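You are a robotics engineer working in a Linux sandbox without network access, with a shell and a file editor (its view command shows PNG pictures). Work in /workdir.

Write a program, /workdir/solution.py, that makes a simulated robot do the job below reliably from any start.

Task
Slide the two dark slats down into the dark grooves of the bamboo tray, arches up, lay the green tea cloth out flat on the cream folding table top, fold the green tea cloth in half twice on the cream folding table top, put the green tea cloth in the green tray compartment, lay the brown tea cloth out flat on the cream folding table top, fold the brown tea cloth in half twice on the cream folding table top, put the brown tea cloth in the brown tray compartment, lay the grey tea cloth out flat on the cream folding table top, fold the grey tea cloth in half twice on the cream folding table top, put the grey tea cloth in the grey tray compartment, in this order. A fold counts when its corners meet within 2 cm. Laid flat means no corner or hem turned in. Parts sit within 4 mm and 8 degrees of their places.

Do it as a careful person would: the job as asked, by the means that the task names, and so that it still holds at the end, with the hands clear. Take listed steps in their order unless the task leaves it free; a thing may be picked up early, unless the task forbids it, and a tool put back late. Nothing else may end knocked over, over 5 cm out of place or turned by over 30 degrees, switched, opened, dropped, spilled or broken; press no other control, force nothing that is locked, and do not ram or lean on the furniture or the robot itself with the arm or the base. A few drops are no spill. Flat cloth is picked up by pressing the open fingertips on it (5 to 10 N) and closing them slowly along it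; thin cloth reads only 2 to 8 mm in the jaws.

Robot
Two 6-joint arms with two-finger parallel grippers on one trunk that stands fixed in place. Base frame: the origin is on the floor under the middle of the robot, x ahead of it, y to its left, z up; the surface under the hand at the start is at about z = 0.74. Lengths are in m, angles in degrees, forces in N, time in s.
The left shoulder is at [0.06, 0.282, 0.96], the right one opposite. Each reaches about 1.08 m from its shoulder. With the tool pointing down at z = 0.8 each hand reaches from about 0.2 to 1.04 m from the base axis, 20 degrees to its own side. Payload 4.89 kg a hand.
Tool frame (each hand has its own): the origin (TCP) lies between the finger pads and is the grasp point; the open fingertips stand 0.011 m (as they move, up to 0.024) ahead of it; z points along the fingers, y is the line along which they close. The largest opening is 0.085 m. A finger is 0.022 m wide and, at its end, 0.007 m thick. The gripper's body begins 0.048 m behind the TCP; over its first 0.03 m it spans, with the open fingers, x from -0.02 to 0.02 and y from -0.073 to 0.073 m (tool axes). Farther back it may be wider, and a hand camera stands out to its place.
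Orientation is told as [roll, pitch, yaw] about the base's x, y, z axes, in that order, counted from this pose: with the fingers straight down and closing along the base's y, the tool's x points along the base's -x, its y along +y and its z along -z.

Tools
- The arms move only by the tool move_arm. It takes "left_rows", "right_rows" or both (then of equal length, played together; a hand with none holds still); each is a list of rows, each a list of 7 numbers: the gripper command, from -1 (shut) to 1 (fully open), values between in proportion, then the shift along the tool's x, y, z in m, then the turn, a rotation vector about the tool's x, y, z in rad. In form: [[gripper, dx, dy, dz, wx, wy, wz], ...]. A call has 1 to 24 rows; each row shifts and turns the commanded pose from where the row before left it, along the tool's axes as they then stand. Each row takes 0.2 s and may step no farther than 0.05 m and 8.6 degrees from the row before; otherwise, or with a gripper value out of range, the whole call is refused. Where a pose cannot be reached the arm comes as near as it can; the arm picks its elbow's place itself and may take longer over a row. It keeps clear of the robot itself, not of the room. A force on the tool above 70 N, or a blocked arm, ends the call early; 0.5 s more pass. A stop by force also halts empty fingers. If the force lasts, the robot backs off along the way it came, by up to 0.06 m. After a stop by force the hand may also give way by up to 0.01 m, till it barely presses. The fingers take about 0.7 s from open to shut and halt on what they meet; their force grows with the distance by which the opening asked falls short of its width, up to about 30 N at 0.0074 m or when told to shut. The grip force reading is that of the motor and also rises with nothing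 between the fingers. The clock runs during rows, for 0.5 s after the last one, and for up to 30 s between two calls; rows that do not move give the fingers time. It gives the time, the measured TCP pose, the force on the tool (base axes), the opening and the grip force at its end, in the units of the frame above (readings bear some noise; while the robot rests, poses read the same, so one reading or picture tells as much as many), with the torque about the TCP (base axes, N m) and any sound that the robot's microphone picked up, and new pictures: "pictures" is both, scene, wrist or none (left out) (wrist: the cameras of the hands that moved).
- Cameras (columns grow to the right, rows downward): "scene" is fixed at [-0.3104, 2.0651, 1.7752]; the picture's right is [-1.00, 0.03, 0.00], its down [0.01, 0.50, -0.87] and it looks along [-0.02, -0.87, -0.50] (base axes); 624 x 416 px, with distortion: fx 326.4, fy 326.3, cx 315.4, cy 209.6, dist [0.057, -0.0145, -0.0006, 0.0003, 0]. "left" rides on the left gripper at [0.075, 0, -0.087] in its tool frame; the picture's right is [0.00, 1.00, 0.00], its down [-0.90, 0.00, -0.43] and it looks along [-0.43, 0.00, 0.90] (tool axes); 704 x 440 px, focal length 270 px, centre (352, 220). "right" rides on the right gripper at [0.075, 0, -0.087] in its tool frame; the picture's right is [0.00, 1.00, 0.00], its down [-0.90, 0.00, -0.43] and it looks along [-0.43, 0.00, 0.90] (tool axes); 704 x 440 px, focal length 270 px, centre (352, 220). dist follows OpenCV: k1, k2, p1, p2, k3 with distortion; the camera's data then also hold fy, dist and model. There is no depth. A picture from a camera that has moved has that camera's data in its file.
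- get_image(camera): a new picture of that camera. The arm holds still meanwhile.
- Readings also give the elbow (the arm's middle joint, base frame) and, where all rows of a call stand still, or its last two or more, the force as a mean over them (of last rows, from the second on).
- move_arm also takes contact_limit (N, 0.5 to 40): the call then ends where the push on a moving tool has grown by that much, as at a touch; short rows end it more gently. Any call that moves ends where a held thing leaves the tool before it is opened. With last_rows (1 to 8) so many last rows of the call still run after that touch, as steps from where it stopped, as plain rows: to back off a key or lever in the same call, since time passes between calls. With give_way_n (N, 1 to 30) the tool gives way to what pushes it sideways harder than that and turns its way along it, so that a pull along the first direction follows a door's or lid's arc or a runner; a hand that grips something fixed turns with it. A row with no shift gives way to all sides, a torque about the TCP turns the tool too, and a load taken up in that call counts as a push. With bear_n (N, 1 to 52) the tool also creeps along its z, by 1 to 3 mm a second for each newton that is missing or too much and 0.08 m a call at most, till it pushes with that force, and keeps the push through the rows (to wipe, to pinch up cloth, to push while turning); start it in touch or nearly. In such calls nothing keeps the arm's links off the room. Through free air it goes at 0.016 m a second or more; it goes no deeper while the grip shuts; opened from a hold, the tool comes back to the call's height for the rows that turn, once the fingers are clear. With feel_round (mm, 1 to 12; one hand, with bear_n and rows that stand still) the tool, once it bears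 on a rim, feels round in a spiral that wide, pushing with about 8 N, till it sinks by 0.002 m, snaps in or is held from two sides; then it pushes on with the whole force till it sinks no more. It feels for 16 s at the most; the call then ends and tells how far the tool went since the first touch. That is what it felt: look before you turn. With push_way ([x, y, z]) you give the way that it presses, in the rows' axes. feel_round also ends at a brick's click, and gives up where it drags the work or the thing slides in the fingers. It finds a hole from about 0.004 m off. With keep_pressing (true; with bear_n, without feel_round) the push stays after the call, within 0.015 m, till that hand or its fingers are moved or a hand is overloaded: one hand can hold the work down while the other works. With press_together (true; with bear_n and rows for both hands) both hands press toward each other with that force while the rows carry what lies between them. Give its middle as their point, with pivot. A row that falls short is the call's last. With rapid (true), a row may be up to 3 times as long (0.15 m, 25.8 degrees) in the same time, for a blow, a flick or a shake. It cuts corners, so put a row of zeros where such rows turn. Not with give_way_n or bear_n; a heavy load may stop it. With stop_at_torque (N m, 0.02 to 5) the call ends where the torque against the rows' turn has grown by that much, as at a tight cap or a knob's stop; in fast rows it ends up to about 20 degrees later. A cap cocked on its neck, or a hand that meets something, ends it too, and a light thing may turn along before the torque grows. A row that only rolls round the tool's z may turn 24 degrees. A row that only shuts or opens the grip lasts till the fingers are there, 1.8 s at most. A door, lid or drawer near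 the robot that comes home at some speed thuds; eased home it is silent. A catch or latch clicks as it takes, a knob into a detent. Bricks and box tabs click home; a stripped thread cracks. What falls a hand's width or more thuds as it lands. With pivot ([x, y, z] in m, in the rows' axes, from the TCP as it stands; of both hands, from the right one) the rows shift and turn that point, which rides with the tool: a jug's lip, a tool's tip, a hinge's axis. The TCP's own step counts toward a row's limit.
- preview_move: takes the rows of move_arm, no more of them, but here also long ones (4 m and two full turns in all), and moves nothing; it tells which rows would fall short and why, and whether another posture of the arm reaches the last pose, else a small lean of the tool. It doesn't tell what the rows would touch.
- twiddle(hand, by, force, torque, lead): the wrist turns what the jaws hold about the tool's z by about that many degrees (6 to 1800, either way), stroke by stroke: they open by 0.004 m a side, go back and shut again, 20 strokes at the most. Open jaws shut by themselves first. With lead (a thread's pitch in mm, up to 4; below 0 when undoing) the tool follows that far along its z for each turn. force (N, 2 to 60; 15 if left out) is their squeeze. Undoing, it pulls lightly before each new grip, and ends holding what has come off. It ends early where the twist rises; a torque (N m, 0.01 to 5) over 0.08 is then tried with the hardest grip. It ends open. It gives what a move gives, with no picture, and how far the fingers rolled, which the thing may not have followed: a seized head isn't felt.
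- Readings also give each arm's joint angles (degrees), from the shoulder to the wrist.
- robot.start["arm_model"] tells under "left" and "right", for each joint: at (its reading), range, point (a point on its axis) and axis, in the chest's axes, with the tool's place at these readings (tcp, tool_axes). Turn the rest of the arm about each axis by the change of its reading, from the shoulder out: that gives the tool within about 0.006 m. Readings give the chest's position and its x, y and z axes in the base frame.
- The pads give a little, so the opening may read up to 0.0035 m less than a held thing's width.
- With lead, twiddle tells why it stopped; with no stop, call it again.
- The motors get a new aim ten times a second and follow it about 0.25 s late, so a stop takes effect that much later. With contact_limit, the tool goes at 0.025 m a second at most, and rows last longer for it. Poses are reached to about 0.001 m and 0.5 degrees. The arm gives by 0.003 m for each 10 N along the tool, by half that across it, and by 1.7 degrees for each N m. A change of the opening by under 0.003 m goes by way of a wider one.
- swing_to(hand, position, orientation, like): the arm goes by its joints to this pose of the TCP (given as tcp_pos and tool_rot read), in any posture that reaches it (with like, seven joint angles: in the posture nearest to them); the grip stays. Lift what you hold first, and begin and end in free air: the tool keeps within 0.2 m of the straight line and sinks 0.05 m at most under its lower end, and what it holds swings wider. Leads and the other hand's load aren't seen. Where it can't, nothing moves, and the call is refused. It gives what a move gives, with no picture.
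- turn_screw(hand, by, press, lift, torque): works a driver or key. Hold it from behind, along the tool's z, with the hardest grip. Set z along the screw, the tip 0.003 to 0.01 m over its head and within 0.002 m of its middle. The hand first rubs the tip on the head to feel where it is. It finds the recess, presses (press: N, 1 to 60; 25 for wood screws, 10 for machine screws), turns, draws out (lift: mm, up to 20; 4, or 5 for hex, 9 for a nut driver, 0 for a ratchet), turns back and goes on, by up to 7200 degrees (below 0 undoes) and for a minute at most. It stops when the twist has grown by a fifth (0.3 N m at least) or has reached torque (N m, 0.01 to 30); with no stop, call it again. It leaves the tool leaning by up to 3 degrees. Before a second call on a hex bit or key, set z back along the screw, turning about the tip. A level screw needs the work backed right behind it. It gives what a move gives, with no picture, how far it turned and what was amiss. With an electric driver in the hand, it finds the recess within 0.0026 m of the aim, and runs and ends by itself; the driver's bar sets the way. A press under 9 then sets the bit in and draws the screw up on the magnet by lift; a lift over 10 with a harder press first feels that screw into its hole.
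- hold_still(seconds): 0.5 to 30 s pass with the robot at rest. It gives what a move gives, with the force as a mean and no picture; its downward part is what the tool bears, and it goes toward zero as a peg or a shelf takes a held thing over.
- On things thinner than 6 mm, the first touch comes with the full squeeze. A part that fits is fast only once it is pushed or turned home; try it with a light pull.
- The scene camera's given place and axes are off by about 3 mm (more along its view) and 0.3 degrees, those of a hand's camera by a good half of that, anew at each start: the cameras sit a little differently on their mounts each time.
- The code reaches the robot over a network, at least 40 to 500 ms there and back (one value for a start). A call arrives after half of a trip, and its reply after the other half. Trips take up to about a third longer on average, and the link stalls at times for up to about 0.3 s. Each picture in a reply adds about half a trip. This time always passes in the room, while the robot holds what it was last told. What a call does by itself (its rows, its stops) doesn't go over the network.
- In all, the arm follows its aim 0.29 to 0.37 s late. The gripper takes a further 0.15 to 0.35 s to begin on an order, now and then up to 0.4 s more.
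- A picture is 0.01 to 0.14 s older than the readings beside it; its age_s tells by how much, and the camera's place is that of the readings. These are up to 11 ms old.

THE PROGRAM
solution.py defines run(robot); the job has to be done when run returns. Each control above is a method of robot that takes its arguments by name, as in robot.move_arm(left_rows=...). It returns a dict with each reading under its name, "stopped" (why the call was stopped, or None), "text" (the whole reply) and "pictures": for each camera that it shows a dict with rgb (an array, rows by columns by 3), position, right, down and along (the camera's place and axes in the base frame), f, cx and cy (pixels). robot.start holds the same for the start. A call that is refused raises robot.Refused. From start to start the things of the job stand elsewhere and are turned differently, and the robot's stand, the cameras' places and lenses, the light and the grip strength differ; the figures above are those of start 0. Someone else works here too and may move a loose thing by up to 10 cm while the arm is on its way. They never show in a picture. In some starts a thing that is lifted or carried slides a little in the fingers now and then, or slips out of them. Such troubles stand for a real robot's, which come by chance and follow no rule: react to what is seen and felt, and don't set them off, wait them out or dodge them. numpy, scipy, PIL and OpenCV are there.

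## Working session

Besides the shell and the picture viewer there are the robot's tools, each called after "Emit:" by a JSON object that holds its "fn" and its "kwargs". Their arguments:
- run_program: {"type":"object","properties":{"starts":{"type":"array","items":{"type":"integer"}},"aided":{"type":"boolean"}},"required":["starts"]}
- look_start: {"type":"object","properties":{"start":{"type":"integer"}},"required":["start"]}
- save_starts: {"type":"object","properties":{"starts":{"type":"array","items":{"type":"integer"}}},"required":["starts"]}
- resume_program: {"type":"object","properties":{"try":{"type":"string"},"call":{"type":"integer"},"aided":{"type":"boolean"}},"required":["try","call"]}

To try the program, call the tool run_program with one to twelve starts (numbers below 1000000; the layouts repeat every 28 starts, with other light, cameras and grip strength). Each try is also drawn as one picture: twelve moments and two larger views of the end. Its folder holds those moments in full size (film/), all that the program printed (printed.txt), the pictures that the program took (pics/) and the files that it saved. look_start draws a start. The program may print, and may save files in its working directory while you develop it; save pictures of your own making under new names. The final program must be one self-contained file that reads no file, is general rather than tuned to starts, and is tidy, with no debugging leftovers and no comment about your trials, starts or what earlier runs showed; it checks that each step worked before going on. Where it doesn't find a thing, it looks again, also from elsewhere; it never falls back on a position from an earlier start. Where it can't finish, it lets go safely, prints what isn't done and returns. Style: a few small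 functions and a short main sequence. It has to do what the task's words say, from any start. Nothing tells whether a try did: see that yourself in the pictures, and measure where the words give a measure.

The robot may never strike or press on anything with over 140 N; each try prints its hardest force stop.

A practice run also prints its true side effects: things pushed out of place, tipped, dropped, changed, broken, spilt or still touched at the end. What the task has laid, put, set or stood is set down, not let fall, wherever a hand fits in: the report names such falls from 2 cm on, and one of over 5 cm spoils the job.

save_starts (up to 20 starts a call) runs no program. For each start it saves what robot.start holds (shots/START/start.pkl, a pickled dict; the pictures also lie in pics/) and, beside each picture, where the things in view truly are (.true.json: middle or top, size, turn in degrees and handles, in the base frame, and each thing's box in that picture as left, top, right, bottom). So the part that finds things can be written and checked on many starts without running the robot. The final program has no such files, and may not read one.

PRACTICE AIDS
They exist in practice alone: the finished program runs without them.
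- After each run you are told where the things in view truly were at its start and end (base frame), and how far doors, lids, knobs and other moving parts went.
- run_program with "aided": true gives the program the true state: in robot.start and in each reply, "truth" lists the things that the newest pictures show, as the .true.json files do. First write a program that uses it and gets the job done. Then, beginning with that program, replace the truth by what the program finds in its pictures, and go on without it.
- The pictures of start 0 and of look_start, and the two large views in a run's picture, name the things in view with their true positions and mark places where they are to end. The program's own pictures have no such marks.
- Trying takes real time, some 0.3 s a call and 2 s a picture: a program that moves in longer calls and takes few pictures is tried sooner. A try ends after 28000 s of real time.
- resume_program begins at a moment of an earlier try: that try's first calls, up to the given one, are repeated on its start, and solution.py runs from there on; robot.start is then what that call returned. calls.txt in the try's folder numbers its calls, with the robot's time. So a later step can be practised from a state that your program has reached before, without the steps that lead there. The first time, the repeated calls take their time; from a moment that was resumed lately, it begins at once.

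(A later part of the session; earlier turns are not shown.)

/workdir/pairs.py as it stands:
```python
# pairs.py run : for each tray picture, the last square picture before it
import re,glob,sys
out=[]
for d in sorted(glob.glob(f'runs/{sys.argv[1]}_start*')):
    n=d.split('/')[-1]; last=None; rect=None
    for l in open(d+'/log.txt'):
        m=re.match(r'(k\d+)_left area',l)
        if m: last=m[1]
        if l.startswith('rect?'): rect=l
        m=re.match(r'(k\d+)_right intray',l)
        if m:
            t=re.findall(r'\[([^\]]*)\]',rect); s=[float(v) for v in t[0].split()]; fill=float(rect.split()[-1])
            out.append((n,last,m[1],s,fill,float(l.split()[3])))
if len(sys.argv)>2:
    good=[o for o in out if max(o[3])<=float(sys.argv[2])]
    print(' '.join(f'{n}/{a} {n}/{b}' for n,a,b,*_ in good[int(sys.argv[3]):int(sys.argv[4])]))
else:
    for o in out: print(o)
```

```bash
cd /workdir; cat dev/p2_scene.py; python3 cyc.py 027; python3 pairs.py 027 200
```

```text
# ---------------------------------------------------------------- the basket

BASKET = (0.155, 0.52)
RIM = 0.035                         # its height


def plan_work(scene):
    """Picks the place to fold at, where both hands reach, and the basket's two places: on it and aside."""
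    table, tray = scene.table, scene.tray
    wall, front = table.local(tray.centre)[0] + tray.size[0] / 2, table.size[1] / 2
    scene.spot = Box(table.place(wall + 0.06 + SIDE / 2, front - 0.07 - SIDE / 2), table.angle, (SIDE, SIDE))
    scene.near, scene.aside = (Box(table.place(wall + gap + BASKET[0] / 2, front - 0.02 - BASKET[1] / 2), table.angle, BASKET)
                               for gap in (0.055, 0.44))
    scene.shelf = Box(table.place(wall - 0.1, 0), table.angle, (0.2, table.size[1]))
    scene.park = {'left': pose(scene.spot.place(0.2, 0.17), 0.22, table.angle - 180),
                  'right': pose(scene.spot.place(-0.3, -0.08), 0.13, table.angle)}


def find_basket(arms, scene, xy):
    """Looks at the basket from above, and again from over its middle if it lies elsewhere."""
    for _ in range(4):
        plan = look(arms, 'left', xy, 0.46, scene.table.angle - 180, 0.36, RIM, 0.0015,
                    {'right': scene.park['right']} if arms.gap['right'] else None)
        blue = cluster(plan.tint('blue') & scene.table.holds(plan.xy, 0.03), 40)
        if blue.any():
            basket = box_round(plan.xy[blue], scene.table.angle)
            log(plan.name, 'basket', scene.table.local(basket.centre), basket.angle, basket.size)  #dbg
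            if np.allclose(basket.size, BASKET, atol=0.02) and dist(basket.centre, xy) < 0.06:
                scene.basket = basket
                return plan
            xy = basket.centre
    raise Trouble('the basket is not to be seen')


def slide_basket(arms, scene, goal, side, along):
    """Takes the basket by its left (1) or right (-1) wall and slides it over the table to that box."""
    there = lambda: dist(scene.basket.centre, goal.centre) < 0.02 and abs(scene.basket.angle - goal.angle) < 4
    if arms.gap['right']:
        arms.travel({'right': scene.park['right']})
    for _ in range(4):
        if not there():
            grips = [pose(box.place(side * (BASKET[0] / 2 - 0.002), along), RIM - 0.016, box.angle - 90)
                     for box in (scene.basket, goal)]
            arms.travel({'left': grips[0]}, {'left': 0.02})
            if arms.move({'left': [raised(grips[0], 0.03), grips[0]]}, step=0.03):
                arms.grip(['left'], 0)
                if holding(arms, ['left']):
                    arms.move({'left': grips[1:]}, step=0.025, turn=2)
                    scene.basket = goal
                arms.grip(['left'], 0.02)
        plan = find_basket(arms, scene, scene.basket.centre)
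        if there():
            return plan
    raise Trouble('the basket cannot be slid')


def corner_pose(scene, tip):
    """The right hand's pose for pinching up that corner inside the basket, or None."""
    basket = scene.basket
    inward = np.sign(basket.axes @ heading(tip.inward))
    place = basket.local(tip.xy) + inward * (0.014, 0.024)
    if abs(place[1]) < BASKET[1] / 2 - 0.045:
        xy = basket.place(np.clip(place[0], -0.052, 0.052), place[1])
        return next((p for p in (raised(tilted(xy, basket.angle, tilt), 0.004) for tilt in range(0, 20, 3))
                     if reaches('right', p)), None)


def take_from_basket(arms, scene):
    """Pinches up the cloth by its plainest corner; gives the bearing from that corner into the cloth, or None."""
    whole = slide_basket(arms, scene, scene.near, -1, 0.13)
    cells = heap_cells(scene, whole)
    if not cells.any():
        return None
    xy = whole.xy[cells].mean(0)
    close = look(arms, 'right', xy, 0.3, scene.basket.angle, 0.2, 0.005, others={'left': scene.park['left']})
    cloths = [Cloth(plan, heap_cells(scene, plan)) for plan in (close, Plan(whole.pic, whole.covered, xy, 0.2, 0.005))]
    tips = [tip for cloth in cloths if cloth.outline is not None for tip in cloth.sharp_points()]
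    for tip in sorted(tips, key=lambda tip: 0.1 * scene.misses * RANDOM.normal() - tip.score):
        goal = corner_pose(scene, tip)
        if goal is not None:
            draw(close.name, cloths[0], [goal], tips); log(close.name, 'fetch', scene.colour, tip.score, scene.basket.local(tip.xy))  #dbg
            return tip.inward if pinch(arms, {'right': goal}, gap=0.03) else None


def heap_cells(scene, plan):
    cells = blob(plan.tint(scene.colour) & scene.basket.holds(plan.xy, -0.004), round(0.008 / plan.cell), 2)
    return cells & (cells.sum() * plan.cell ** 2 > 0.003)


def take_stray(arms, scene):
    """Looks over the tray and the table for the cloth and pinches it up where no wall is near; False if it isn't seen."""
    tray = scene.tray
    for place in ((0.05, scene.places[scene.colour]), (0.25, 0.1), (0.2, -0.15)):
        plan = look(arms, 'right', tray.place(*place), 0.4, tray.angle, 0.35, FLOOR, others={'left': scene.park['left']})
        local, patch = tray.local(plan.xy), Box(tray.place(0, scene.places[scene.colour]), tray.angle, PAD)
        cells = plan.dyed(scene.colour) & plan.tint(scene.colour) & scene.table.holds(plan.xy, -0.004)
        cells &= ~patch.holds(plan.xy, 0.004) | grown(stripes(plan) & patch.holds(plan.xy, -0.006), 25)
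        depth = ndimage.distance_transform_edt(blob(cells, 5, 4))
        free = ~tray.holds(plan.xy, 0.028) | (np.abs(local[..., 0]) < 0.055) & (np.abs(wrap(local[..., 1], PITCH)) < 0.05)
        free &= ~scene.basket.holds(plan.xy, 0.028) & (np.linalg.norm(plan.xy - SHOULDER['right'][:2], axis=2) < 0.95)
        if (depth * free).max() > 12:
            xy = plan.xy.reshape(-1, 2)[np.argmax(depth * free)]
            goal = in_reach('right', pose(xy, 0.004 + FLOOR * tray.holds(xy), bearing(xy - SHOULDER['right'][:2])))
            log(plan.name, 'stray', tray.local(xy))  #dbg
            pinch(arms, {'right': goal})
            return True
    return False


def fetch(arms, scene):
    """Lifts the cloth out of the basket, or from where it has got to, and draws it out on the cleared table."""
    for scene.misses in range(6):
        is_new, scene.is_new = scene.is_new, False
        if is_new or heap_cells(scene, find_basket(arms, scene, scene.basket.centre)).any():
            inward = take_from_basket(arms, scene)
        else:
            slide_basket(arms, scene, scene.aside, -1, 0.13)
            inward = None
            free_fingers(arms, scene)
            if not take_stray(arms, scene):
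                return []
        if holding(arms, ['right']) and not arms.gap['right']:
            path = hang(arms, scene, 'right', inward)
            if holding(arms, ['right']):
                slide_basket(arms, scene, scene.aside, -1, 0.13)
                return drag(arms, 'right', path)
    raise Trouble(f'the {scene.colour} cloth cannot be picked up')
== 287 SEATED 41.9 SEATED 83.4 
   [3] FLAT@280 k024 253x127 0.93 w4.4,4.1 k025 136x134 0.87 w3.0 k027_hang k028 tray 0.0 PLACED 360.5 
   [2] FLAT@498 k036 250x131 0.921 w2.4,2.2 k037 243x131 0.914 k038 249x130 0.922 w2.7,3.2 k039 242x138 0.867 k040 247x133 0.908 w3.1,2.7 k041_slack k042_taut k043 163x159 0.755 STUCK STUCK STUCK 
   [9] FLAT@958 k060 251x130 0.923 w4.9,3.0 k061_slack k062_taut k063 131x134 0.917 w2.7 k065 132x134 0.894 w6.1 k066 133x135 0.89 w3.2 k067_hang k068 tray 0.0 PLACED 1082.2 [0]
== 288 SEATED 47.0 SEATED 90.7 
   [2] FLAT@229 k020 258x129 0.914 w3.4,2.0 k021 128x139 0.908 w7.9 k023 127x142 0.894 w3.1 k024_hang k025 tray 0.0 PLACED 334.4 
   [2] FLAT@465 k032 254x129 0.925 w3.4,2.4 k033_slack k034_taut k035 129x133 0.921 w3.0 k037_hang k038 tray 0.0 PLACED 551.8 [12]
== 289 SEATED 50.2 SEATED 91.0 
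   [3] FLAT@267 k023 253x128 0.926 w4.6,2.2 k024_slack k025_taut k026 129x132 0.915 w8.4 k028 129x132 0.908 w8.3 k029 130x133 0.899 w3.2 k030_hang k031 tray 0.0 PLACED 391.6 
   [2] FLAT@526 k039 254x124 0.944 w5.2,3.5 k040_slack k041_taut k042 130x130 0.945 w3.7 k044_hang k045 tray 0.0 PLACED 612.1 
   [6] FLAT@907 k060 261x136 0.914 w2.0,2.9 k061 253x139 0.885 w3.7,3.8 k062 140x139 0.901 w3.3 k064_hang k065 tray 0.0 PLACED 1012.6 [0]
== 290 SEATED 44.2 SEATED 83.9 STUCK STUCK STUCK 
   [8] FLAT@497 k033 256x131 0.92 w2.4,1.8 k034 249x133 0.896 w2.9,2.5 k035_slack k036_taut k037 138x133 0.88 w3.2 k039_hang k040 tray 0.0 PLACED 600.8 
   [2] FLAT@733 k048 254x128 0.928 w3.4,1.9 k049_slack k050_taut k051 123x139 0.896 w8.4 k053 123x141 0.889 w3.4 k054_hang k055 tray 0.0 PLACED 835.6 
   [2] FLAT@972 k063 252x134 0.914 w3.7,2.2 k064 141x138 0.854 w3.2 k070_hang k071 tray 0.0 PLACED 1068.2 [0]
== 291 SEATED 52.6 SEATED 94.4 
   [3] FLAT@294 k023 252x130 0.903 w2.9,2.4 k024_slack k025_taut k026 126x145 0.833 w8.7 k028 125x146 0.82 w8.3 k029 125x147 0.82 w5.1 k030_hang k031 tray 0.0 PLACED 423.9 
   [2] FLAT@569 k039 252x127 0.915 w4.0,1.9 k040 132x126 0.932 w3.6 k042_hang k043 tray 0.0 PLACED 657.4 
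   [2] FLAT@798 k051 253x127 0.936 w2.6,2.2 k052 239x124 0.945 k053 253x124 0.952 w3.6,2.1 k054_slack k055_taut k056 135x142 0.874 w4.4 k060_hang k061 tray 0.0 PLACED 933.7 [0]
== 292 SEATED 39.5 SEATED 154.3 
   [9] FLAT@497 k032 253x133 0.904 w2.7,1.8 k033 231x137 0.897 k034 251x134 0.895 w2.0,1.9 k035 245x134 0.892 k036 255x133 0.899 w2.0,2.1 k037 244x135 0.893 k038 256x133 0.902 w2.0,1.8 k039 242x134 0.904 k040 254x134 0.904 w3.4,7.5 k041_slack k042_taut k043 140x137 0.883 w3.0 k045_hang k046 tray 0.0 PLACED 683.7 STUCK 
   [5] FLAT@925 k060 254x126 0.924 w3.6,2.8 k061 131x130 0.931 w3.3 k063_hang k064 tray 0.0 PLACED 1000.3 [0]
== 293 SEATED 44.6 SEATED 80.9 
   [3] FLAT@270 k024 252x129 0.912 w4.0,2.4 k025 127x134 0.921 w7.6 k027 128x134 0.912 w2.9 k028_hang k029 tray 0.0 PLACED 371.7 
   [2] FLAT@508 k037 251x129 0.923 w4.0,2.9 k038_slack k039_taut k040 130x127 0.942 w6.3 k042 132x128 0.903 w3.1 k043_hang k044 tray 0.0 PLACED 613.6 
   [2] FLAT@747 k052 255x130 0.907 w2.5,2.0 k053 243x131 0.893 k054 247x129 0.924 w1.9,4.2 k055 240x130 0.891 k056 245x129 0.936 w2.8,5.3 k057 228x131 0.914 k058 247x130 0.929 w2.5,3.4 k059 227x132 0.905 k060 249x130 0.915 w4.2,2.2 k061_slack k062_taut k063 132x132 0.893 w2.3 k065 137x132 0.877 w3.5 k066_hang k067 tray 0.0 PLACED 972.7 [0]
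== 294 SEATED 44.4 SEATED 80.1 
   [3] FLAT@262 k023 254x127 0.92 w6.0,3.2 k024 139x134 0.845 w3.1 k026_hang k027 tray 0.0 PLACED 337.7 
   [2] FLAT@465 k035 251x127 0.926 w3.3,2.2 k036_slack k037_taut k038 131x131 0.906 w6.8 k040 130x130 0.927 w3.0 k041_hang k042 tray 0.0 PLACED 563.1 CAUGHT right [7]
== 295 SEATED 44.3 SEATED 89.3 
   [2] FLAT@239 k022 262x135 0.905 w4.1,2.2 k023_slack k024_taut k025 132x138 0.911 w2.8 k027_hang k028 tray 0.0 PLACED 327.2 
   [2] FLAT@468 k036 258x125 0.943 w5.3,2.8 k037_slack k038_taut k039 132x135 0.915 w3.3 k041_hang k042 tray 0.0 PLACED 558.0 
   [4] FLAT@750 k051 255x132 0.915 w5.2,2.5 k052 131x136 0.896 w6.2 k054 131x134 0.903 w4.9 k055_hang k056 tray 0.0 PLACED 858.0 [0]
== 296 SEATED 50.2 SEATED 93.7 
   [5] FLAT@352 k025 253x129 0.918 w2.2,2.9 k026 240x132 0.918 k027 248x131 0.923 w2.4,3.0 k028 243x133 0.896 k029 249x132 0.913 w2.8,3.6 k030 234x133 0.898 k031 250x132 0.912 w2.8,8.0 k032 241x131 0.904 k033 248x131 0.928 w2.8,7.5 k034 239x132 0.902 k035 250x129 0.922 w4.2,3.6 k036_slack k037_taut k038 153x141 0.813 
   [9] FLAT@849 k050 260x135 0.92 w2.4,1.9 k051 253x141 0.855 w2.8,2.9 k052 242x136 0.878 k053 255x139 0.88 w2.6,2.7 k054 251x141 0.852 w2.7,8.3 k055 240x137 0.886 k056 256x138 0.878 w3.2,3.7 k057_slack k058_taut k059 145x141 0.892 w3.7 k061_hang k062 tray 0.431 PLACED 1037.7 [0]
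== 297 SEATED 38.6 SEATED 72.0 STUCK STUCK STUCK STUCK STUCK STUCK 
   [16] FLAT@717 k045 250x123 0.946 w2.9,1.6 k046_slack k047_taut k048 130x133 0.883 w2.3 k050 136x132 0.845 w3.0 k051_hang k052 tray 0.0 PLACED 814.2 
   [2] FLAT@940 k060 252x130 0.914 w4.4,1.7 k061 133x138 0.9 w3.6 k063_hang k064 tray 0.0 PLACED 1019.0 [0]
== 298 SEATED 49.5 SEATED 89.2 
   [4] FLAT@337 k026 252x128 0.925 w3.5,1.9 k027_slack k028_taut k029 133x134 0.924 w2.6 k031 131x137 0.905 w4.0 k032_hang k033 tray 0.0 PLACED 449.6 
   [4] FLAT@687 k045 252x123 0.943 w5.3,2.2 k046 133x128 0.926 w8.6 k048 130x130 0.914 w3.1 k049_hang k050 tray 0.0 PLACED 792.8 [4]Traceback (most recent call last):
  File "/workdir/pairs.py", line 16, in <module>
    print(' '.join(f'{n}/{a} {n}/{b}' for n,a,b,*_ in good[int(sys.argv[3]):int(sys.argv[4])]))
                                                               ~~~~~~~~^^^
IndexError: list index out of range
```

```bash
cd /workdir; rm -f v/a.jpg v/b.jpg; python3 zoom.py v/a.jpg 6 0.1 260 $(python3 pairs.py 027 200 0 15); python3 zoom.py v/b.jpg 6 0.1 260 $(python3 pairs.py 027 200 15 32); ls v/a.jpg v/b.jpg
```

```text
v/a.jpg
v/b.jpg
```

View /workdir/v/a.jpg

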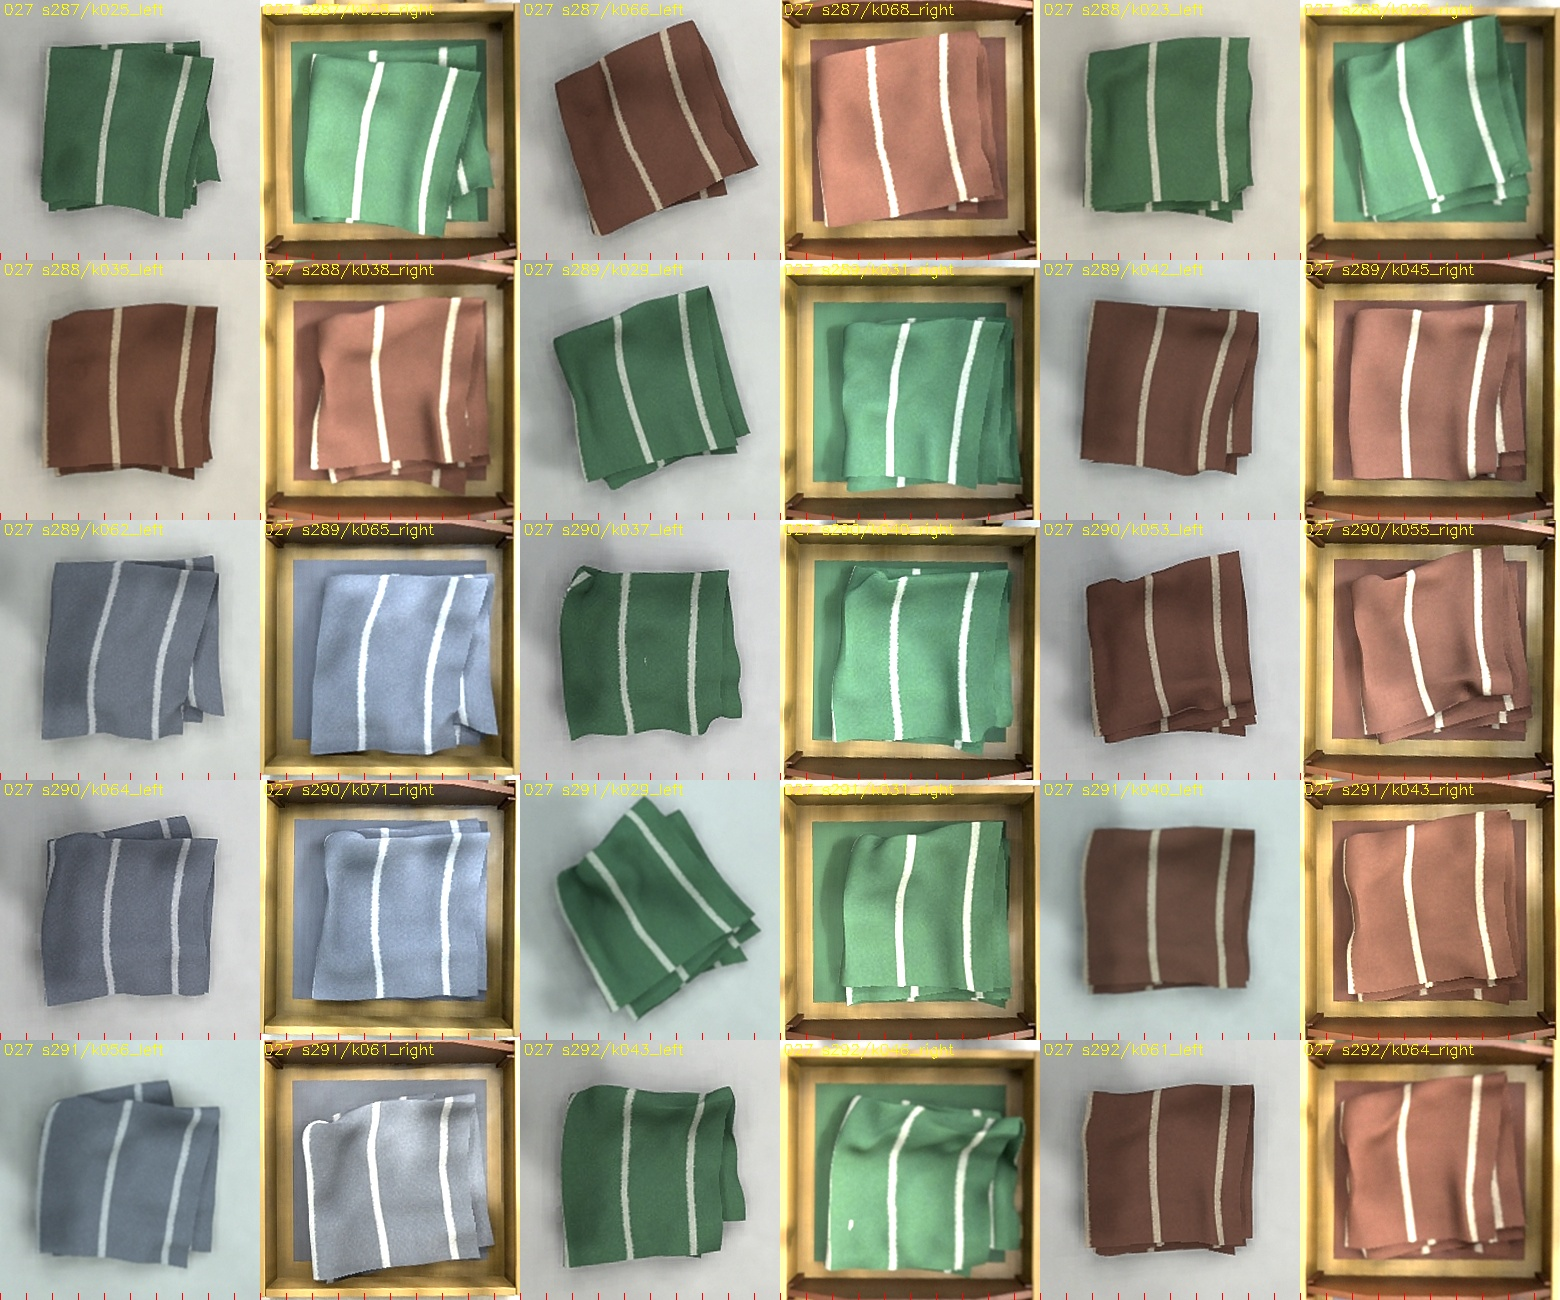

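View /workdir/v/b.jpg

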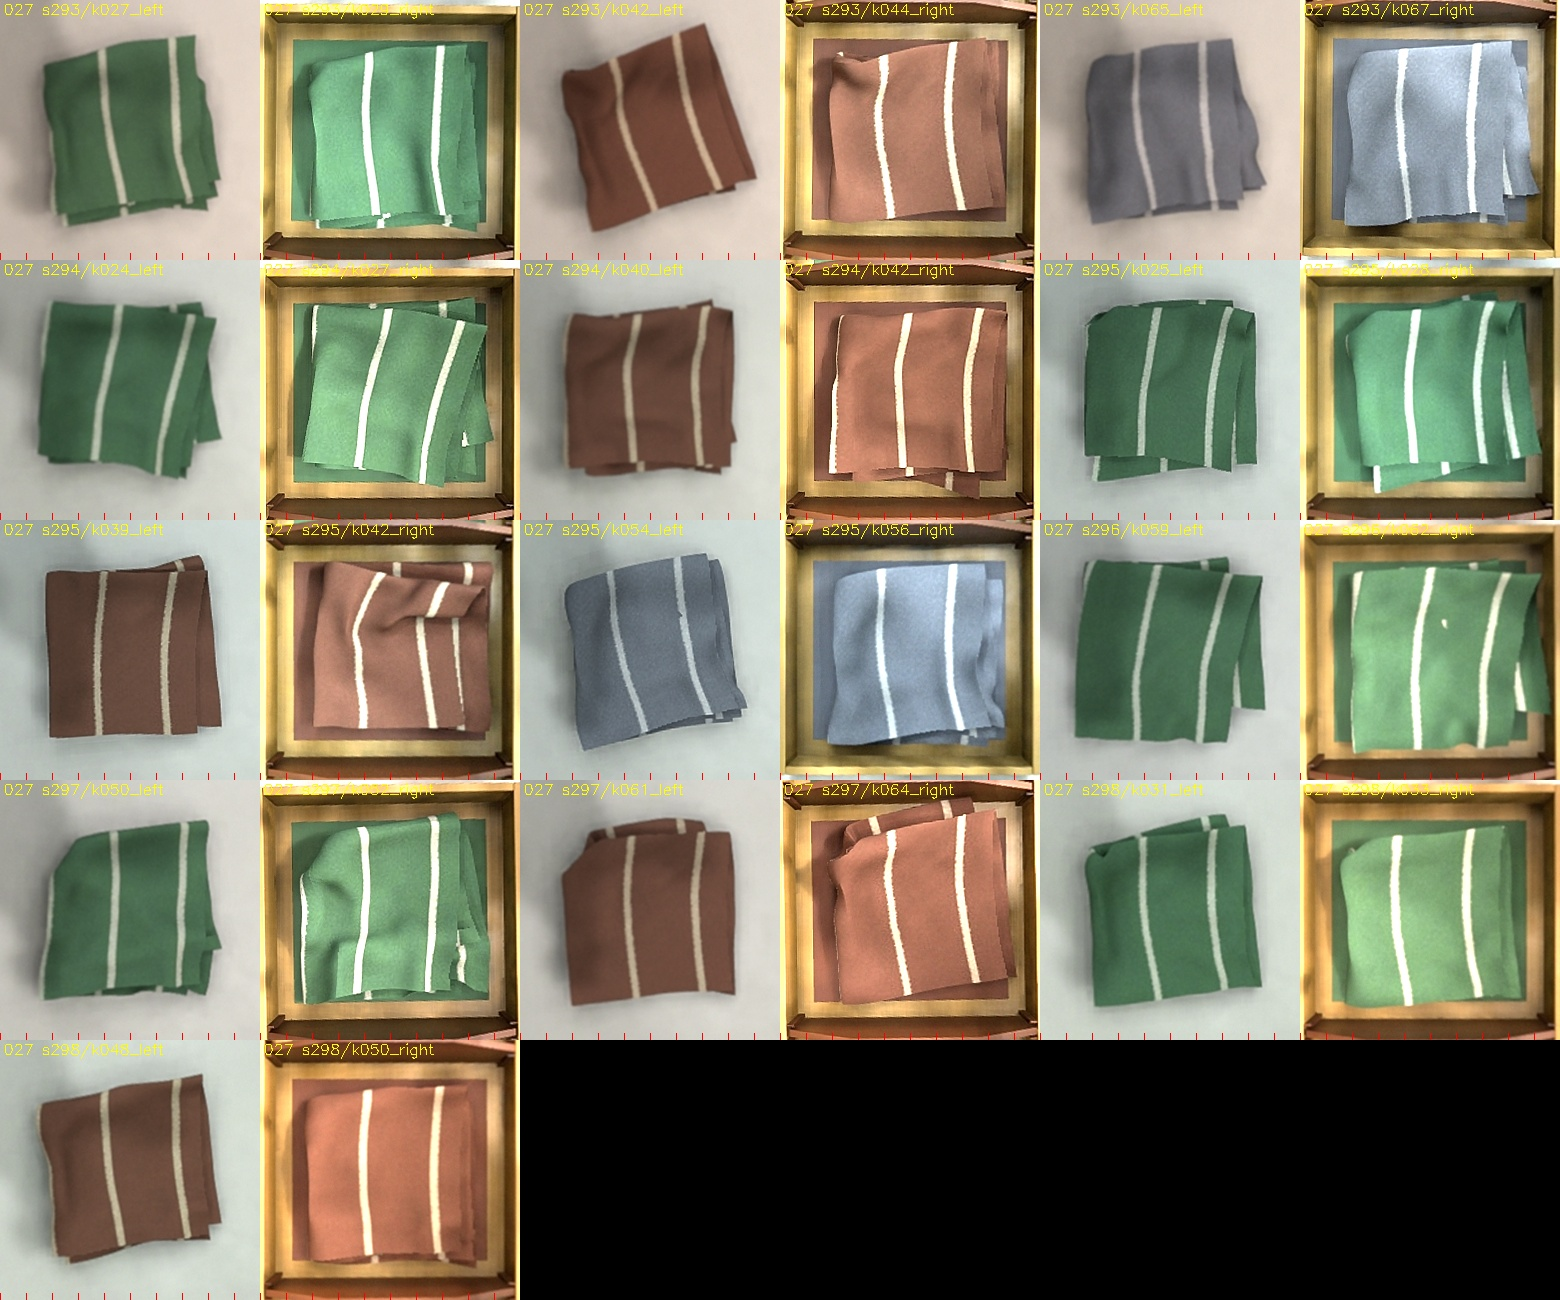

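```bash
cd /workdir; cat zoom.py off.py lst.py pairs.py skew.py; cat pin2.py
```

```text
#!/usr/bin/env python3
# zoom.py out cols half px run_start/kNNN ... : table-aligned close maps
import os,sys,glob,pickle,numpy as np,cv2
sys.path.insert(0,'/workdir')
def project(pic, points):
    rel = points - pic['position']; depth = np.maximum(rel @ pic['along'], 1e-3)
    return np.stack([pic['cx'] + pic['f'] * (rel @ pic['right']) / depth, pic['cy'] + pic['f'] * (rel @ pic['down']) / depth], -1) - 0.5
out,cols,half,n=sys.argv[1],int(sys.argv[2]),float(sys.argv[3]),int(sys.argv[4]); ims=[]
for f in sys.argv[5:]:
  for g0 in sorted(glob.glob(f'runs/{f}*.pkl')):
    d=pickle.load(open(g0,'rb')); pic=d['pic']; ax=np.array([[1,1],[-1,1]])/2**.5
    g=np.stack(np.meshgrid(np.linspace(-half,half,n),np.linspace(half,-half,n)),-1)
    c0=np.array(d['xy'] if 'xy' in d else d['args'][0])[:2]
    if os.path.exists(g0[:-4]+'.scene'):
        import off; cl=off.load(g0)[0]
        if cl.outline is not None: c0=off.S.box_round(cl.outline,45).centre
    xy=c0+g@ax
    im=cv2.remap(pic['rgb'],project(pic,np.dstack([xy,np.full(xy.shape[:2],0.742+d.get('h',0))])).astype(np.float32),None,cv2.INTER_CUBIC)[...,::-1].astype(float)
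    im=np.clip(im*215/np.percentile(im,90),0,255).astype(np.uint8).copy()
    for k in np.arange(0,n,0.02*n/2/half): cv2.line(im,(int(k),n-7),(int(k),n),(0,0,255))
    cv2.putText(im,g0[5:-4].replace('_start',' s'),(3,14),0,0.5,(0,255,255),1); ims.append(im)
while len(ims)%cols: ims.append(ims[0]*0)
cv2.imwrite(out,np.vstack([np.hstack(ims[i:i+cols]) for i in range(0,len(ims),cols)]))
"""offline helpers"""
import sys,glob,pickle,types,numpy as np,cv2,time,os
sys.path.insert(0,'/workdir')
import solution as S
def mk(d): return S.Box(d['centre'],d['angle'],d['size'])
def plan_of(f):
    d=pickle.load(open(f,'rb')); pic=d['pic']; cov=np.unpackbits(d['cov']).reshape(pic['rgb'].shape[:2])
    p=S.Plan(pic,cov,*d.get('args',(d.get('xy'),0.3))); p.name='/tmp/o/x'; return p,d
def load(f):
    plan,d=plan_of(f)
    if 'table' not in d: d=pickle.load(open(f[:-4]+'.scene','rb'))
    sc=types.SimpleNamespace(**{k:mk(d[k]) for k in ('table','basket','spot','shelf') if k in d}); sc.colour=d.get('colour')
    if 'shelf' in d: free=sc.table.holds(plan.xy,-0.004)&(sc.basket.local(plan.xy)[...,0]<-S.BASKET[0]/2-0.004)&(sc.shelf.local(plan.xy)[...,0]>sc.shelf.size[0]/2+0.004)
    else: free=sc.table.holds(plan.xy,-0.004)&(sc.basket.local(plan.xy)[...,0]>sc.basket.size[0]/2)
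    return S.Cloth(plan,plan.dyed(sc.colour or guess(plan,free))&free&~plan.tint('blue')),sc
def guess(plan,free):
    m=S.blob((plan.dark>0.55)&free&plan.seen,3,3); h=np.median(plan.hue[m],0)
    return min(('green','brown','grey'),key=lambda c:np.linalg.norm(h-S.TINTS[c]))
def montage(w=250,cols=8,crop=None,out='/workdir/v/a.jpg'):
    from PIL import Image,ImageDraw
    fs=sorted(glob.glob('/tmp/o/*.jpg')); W=Image.new('RGB',(cols*w,(len(fs)+cols-1)//cols*w))
    for i,f in enumerate(fs):
        im=Image.open(f); im=(im.crop(crop) if crop else im).resize((w,w),Image.LANCZOS); ImageDraw.Draw(im).text((2,2),f[7:-4],fill=(255,255,0)); W.paste(im,(i%cols*w,i//cols*w))
    W.save(out,quality=88)
def fresh(): os.makedirs('/tmp/o',exist_ok=True); os.system('rm -f /tmp/o/*')
import re,glob,sys
def events(run):
    "list of dicts with flat, strip, square, side, tray picture names"
    out=[]
    for d in sorted(glob.glob(f'/workdir/runs/{run}_start*')):
        last=None; cur=None; var=None; side=None
        for l in open(d+'/log.txt'):
            m=re.match(r'(k\d+)_left area',l); n=d.split('/')[-1]
            if m: last=f'{n}/{m[1]}'; side=None
            if l.startswith('VARIANT'): var=l.split()[1:]
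            if l.startswith('FLAT'): cur={'flat':last,'var':var}; out.append(cur)
            m=re.match(r'(k\d+)_side',l)
            if m: side=f'{n}/{m[1]}'
            if l.startswith('rect?') and cur is not None:
                key='square' if 'strip' in cur else 'strip'
                if key not in cur:
                    cur[key]=last
                    if side: cur['side'+('2' if key=='square' else '1')]=side
            m=re.match(r'(k\d+)_right intray',l)
            if m: cur['tray']=f'{n}/{m[1]}'
    return out
if __name__=='__main__':
    E=events(sys.argv[1]); a,b=int(sys.argv[2]),int(sys.argv[3]); keys=sys.argv[4:]
    if keys[0].startswith('v='): E=[e for e in E if e['var'][0]==keys[0][2:]]; keys=keys[1:]
    print(' '.join(e[k] for e in E[a:b] for k in keys if k in e))
# pairs.py run : for each tray picture, the last square picture before it
import re,glob,sys
out=[]
for d in sorted(glob.glob(f'runs/{sys.argv[1]}_start*')):
    n=d.split('/')[-1]; last=None; rect=None
    for l in open(d+'/log.txt'):
        m=re.match(r'(k\d+)_left area',l)
        if m: last=m[1]
        if l.startswith('rect?'): rect=l
        m=re.match(r'(k\d+)_right intray',l)
        if m:
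            t=re.findall(r'\[([^\]]*)\]',rect); s=[float(v) for v in t[0].split()]; fill=float(rect.split()[-1])
            out.append((n,last,m[1],s,fill,float(l.split()[3])))
if len(sys.argv)>2:
    good=[o for o in out if max(o[3])<=float(sys.argv[2])]
    print(' '.join(f'{n}/{a} {n}/{b}' for n,a,b,*_ in good[int(sys.argv[3]):int(sys.argv[4])]))
else:
    for o in out: print(o)
import sys,re,glob,numpy as np,cv2,off
S=off.S
def meas(f):
    cl,sc=off.load(f)
    if cl.outline is None: return None
    box=S.box_round(cl.outline,45)
    if box.size.max()>0.17: return None
    u=np.arange(-0.1,0.1,0.001)
    # spine: topmost v at u=-0.03
    v=np.arange(-0.1,0.1,0.001)
    col=cl.plan.at(cl.depth,box.place(-0.03,v))>0.0005; top=v[col][-1]
    out=[]
    for band in ((0.018,0.03),(0.055,0.068),(0.095,0.108)):
        ds=[];d2=[]
        for vv in top-np.arange(*band,0.002):
            pts=box.place(u,vv); m=cl.plan.at(cl.depth,pts)>0.0005
            if not m.any(): continue
            e=u[m][0]; s=cl.plan.at(cl.stripes,pts)*(u>e+0.018)*(u<e+0.078)
            s=np.convolve(s,[1,2,3,2,1],'same'); ds.append(u[np.argmax(s)]-e)
        out.append(np.median(ds)*1000 if ds else np.nan)
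    return out,(box.size*1000).round(),cl.area/box.size.prod()
if __name__=='__main__':
  for run in sys.argv[1:]:
    R=[]
    for d in sorted(glob.glob(f'runs/{run}_start*')):
        last=None; w=None; lean=None; fresh=False
        for l in open(d+'/log.txt'):
            if l.startswith('room'): lean=int(l.split()[1]); fresh=True
            if l.startswith('pinch') and "'left'" in l and "'right'" in l: w=re.findall(r'[\d.]+',l)
            m=re.match(r'(k\d+)_left area ([\d.]+)',l)
            if m and fresh:
                fresh=False
                if float(m[2])<0.36:
                    r=meas(f'{d}/{m[1]}_left.pkl')
                    if r: print(d[5:],m[1],'lean',lean,w,np.round(r[0]),r[1],round(r[2],2)); R.append(r[0])
    R=np.array(R); print(run,len(R),'median',np.nanmedian(R,0),'sd',np.nanstd(R,0),'skew',np.nanmedian(R[:,2]-R[:,0]),np.nanstd(R[:,2]-R[:,0]))
import sys,re,glob,numpy as np,cv2,off
S=off.S; S.draw=lambda *a,**k:None; S.log=lambda *a:None
rows=[]
for run in sys.argv[1:]:
  for d in sorted(glob.glob(f'runs/{run}_start*')):
    last=None; pend=False; n=0
    for l in open(d+'/log.txt'):
        m=re.match(r'(k\d+)_left area',l)
        if m: last=m[1]
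        if l.startswith('FLAT'): n=0
        if l.startswith('room'): pend=True
        if l.startswith('pinch') and pend:
            pend=False; w=[float(v) for v in re.findall(r'[\d.]+',l)]
            if len(w)<2: continue
            cl,sc=off.load(f'{d}/{last}_left.pkl')
            across=np.degrees(np.angle(S.grain(cl.stripes*(cl.depth>0.008))))/2
            if abs(S.wrap(across-45,180))>45: continue
            line,goals=S.middle_poses(sc,cl); u=np.arange(-0.02,0.0201,0.0005); o=[]
            half=line.size[1]/2
            for v in (-half+0.018,half-0.014):
                s=sum(cl.plan.at(cl.stripes,line.place(u,v+dv)) for dv in np.arange(-0.004,0.0041,0.001)); s=s-0.5*s.max(); s=s.clip(0); o.append(round((s*u).sum()/s.sum()*1000,1))
            v=np.arange(-0.1,0.1,0.0005); wd=(cl.plan.at(cl.depth,line.place(0,v))>0.0003).sum()*0.5
            n+=1; print(d[5:],last,n,w,o,wd,(line.size*1000).round()); rows.append((w,o,n,d[5:]+'/'+last))
import pickle; pickle.dump(rows,open('/tmp/pin2.pkl','wb'))
```

```bash
cd /workdir; rm -f v/a.jpg; python3 zoom.py v/a.jpg 3 0.08 520 027_start287/k025 027_start288/k021 027_start289/k042 027_start294/k024 027_start291/k026 027_start295/k039; python3 pin2.py 027 | head -70
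```

```text
027_start287 k024 1 [4.4, 4.1] [np.float64(1.2), np.float64(2.0)] 120.0 [253. 127.]
027_start287 k036 1 [2.4, 2.2] [np.float64(-1.4), np.float64(-3.3)] 125.0 [250. 131.]
027_start287 k038 2 [2.7, 3.2] [np.float64(0.6), np.float64(-2.3)] 122.5 [249. 130.]
027_start287 k040 3 [3.1, 2.7] [np.float64(-0.5), np.float64(-2.1)] 124.0 [247. 133.]
027_start287 k060 1 [4.9, 3.0] [np.float64(-3.5), np.float64(-4.2)] 124.5 [251. 130.]
027_start288 k020 1 [3.4, 2.0] [np.float64(-0.0), np.float64(2.9)] 122.5 [258. 129.]
027_start288 k032 1 [3.4, 2.4] [np.float64(1.6), np.float64(3.2)] 124.0 [254. 129.]
027_start289 k023 1 [4.6, 2.2] [np.float64(1.6), np.float64(2.4)] 121.5 [253. 128.]
027_start289 k039 1 [5.2, 3.5] [np.float64(-2.2), np.float64(4.8)] 120.0 [254. 124.]
027_start289 k060 1 [2.0, 2.9] [np.float64(-10.4), np.float64(-3.7)] 134.5 [261. 136.]
027_start289 k061 2 [3.7, 3.8] [np.float64(-5.1), np.float64(-4.5)] 136.5 [253. 139.]
027_start290 k033 1 [2.4, 1.8] [np.float64(-4.0), np.float64(-5.6)] 124.5 [256. 131.]
027_start290 k034 2 [2.9, 2.5] [np.float64(-2.8), np.float64(-1.8)] 124.5 [249. 133.]
027_start290 k048 1 [3.4, 1.9] [np.float64(1.7), np.float64(2.6)] 123.5 [254. 128.]
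027_start290 k063 1 [3.7, 2.2] [np.float64(-1.7), np.float64(-3.4)] 126.5 [252. 134.]
027_start291 k023 1 [2.9, 2.4] [np.float64(0.1), np.float64(2.8)] 121.5 [252. 130.]
027_start291 k039 1 [4.0, 1.9] [np.float64(1.7), np.float64(2.8)] 121.0 [252. 127.]
027_start291 k051 1 [2.6, 2.2] [np.float64(-1.5), np.float64(2.1)] 122.5 [253. 127.]
027_start291 k053 2 [3.6, 2.1] [np.float64(-2.6), np.float64(2.6)] 118.0 [253. 124.]
027_start292 k032 1 [2.7, 1.8] [np.float64(-4.5), np.float64(-1.7)] 127.5 [253. 133.]
027_start292 k034 2 [2.0, 1.9] [np.float64(-1.9), np.float64(-1.2)] 129.5 [251. 134.]
027_start292 k036 3 [2.0, 2.1] [np.float64(-1.0), np.float64(-3.0)] 127.5 [255. 133.]
027_start292 k038 4 [2.0, 1.8] [np.float64(-0.8), np.float64(-2.0)] 129.0 [256. 133.]
027_start292 k040 5 [3.4, 7.5] [np.float64(-1.0), np.float64(-0.9)] 129.0 [254. 134.]
027_start292 k060 1 [3.6, 2.8] [np.float64(0.9), np.float64(3.4)] 121.0 [254. 126.]
027_start293 k024 1 [4.0, 2.4] [np.float64(0.3), np.float64(2.5)] 120.0 [252. 129.]
027_start293 k037 1 [4.0, 2.9] [np.float64(-3.2), np.float64(-6.0)] 123.0 [251. 129.]
027_start293 k052 1 [2.5, 2.0] [np.float64(-3.9), np.float64(-6.1)] 123.5 [255. 130.]
027_start293 k054 2 [1.9, 4.2] [np.float64(-2.8), np.float64(-3.9)] 121.5 [247. 129.]
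027_start293 k056 3 [2.8, 5.3] [np.float64(-2.1), np.float64(-4.1)] 121.0 [245. 129.]
027_start293 k058 4 [2.5, 3.4] [np.float64(-2.0), np.float64(-4.7)] 123.0 [247. 130.]
027_start293 k060 5 [4.2, 2.2] [np.float64(-0.6), np.float64(-6.1)] 123.5 [249. 130.]
027_start294 k023 1 [6.0, 3.2] [np.float64(-0.5), np.float64(3.1)] 119.5 [254. 127.]
027_start294 k035 1 [3.3, 2.2] [np.float64(2.2), np.float64(3.3)] 121.0 [251. 127.]
027_start295 k022 1 [4.1, 2.2] [np.float64(-2.1), np.float64(4.6)] 135.0 [262. 135.]
027_start295 k036 1 [5.3, 2.8] [np.float64(-7.4), np.float64(-7.4)] 125.5 [258. 125.]
027_start295 k051 1 [5.2, 2.5] [np.float64(-3.6), np.float64(-6.1)] 126.5 [255. 132.]
027_start296 k025 1 [2.2, 2.9] [np.float64(-0.8), np.float64(4.4)] 124.5 [253. 129.]
027_start296 k027 2 [2.4, 3.0] [np.float64(-0.3), np.float64(-3.0)] 126.0 [248. 131.]
027_start296 k029 3 [2.8, 3.6] [np.float64(0.5), np.float64(-2.0)] 125.0 [249. 132.]
027_start296 k031 4 [2.8, 8.0] [np.float64(-0.1), np.float64(0.6)] 124.0 [250. 132.]
027_start296 k033 5 [2.8, 7.5] [np.float64(0.1), np.float64(0.1)] 124.5 [248. 131.]
027_start296 k035 6 [4.2, 3.6] [np.float64(-1.2), np.float64(-0.5)] 125.0 [250. 129.]
027_start296 k050 1 [2.4, 1.9] [np.float64(-4.5), np.float64(-1.4)] 130.5 [260. 135.]
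027_start296 k051 2 [2.8, 2.9] [np.float64(-2.8), np.float64(0.7)] 130.0 [253. 141.]
027_start296 k053 3 [2.6, 2.7] [np.float64(-4.1), np.float64(-0.6)] 132.5 [255. 139.]
027_start296 k054 4 [2.7, 8.3] [np.float64(-3.0), np.float64(2.7)] 131.0 [251. 141.]
027_start296 k056 5 [3.2, 3.7] [np.float64(-2.5), np.float64(2.0)] 131.0 [256. 138.]
027_start297 k045 1 [2.9, 1.6] [np.float64(2.6), np.float64(5.2)] 116.5 [250. 123.]
027_start297 k060 1 [4.4, 1.7] [np.float64(-2.7), np.float64(-5.1)] 123.5 [252. 130.]
027_start298 k026 1 [3.5, 1.9] [np.float64(-2.4), np.float64(-5.1)] 121.5 [252. 128.]
027_start298 k045 1 [5.3, 2.2] [np.float64(-0.1), np.float64(3.0)] 120.0 [252. 123.]
```

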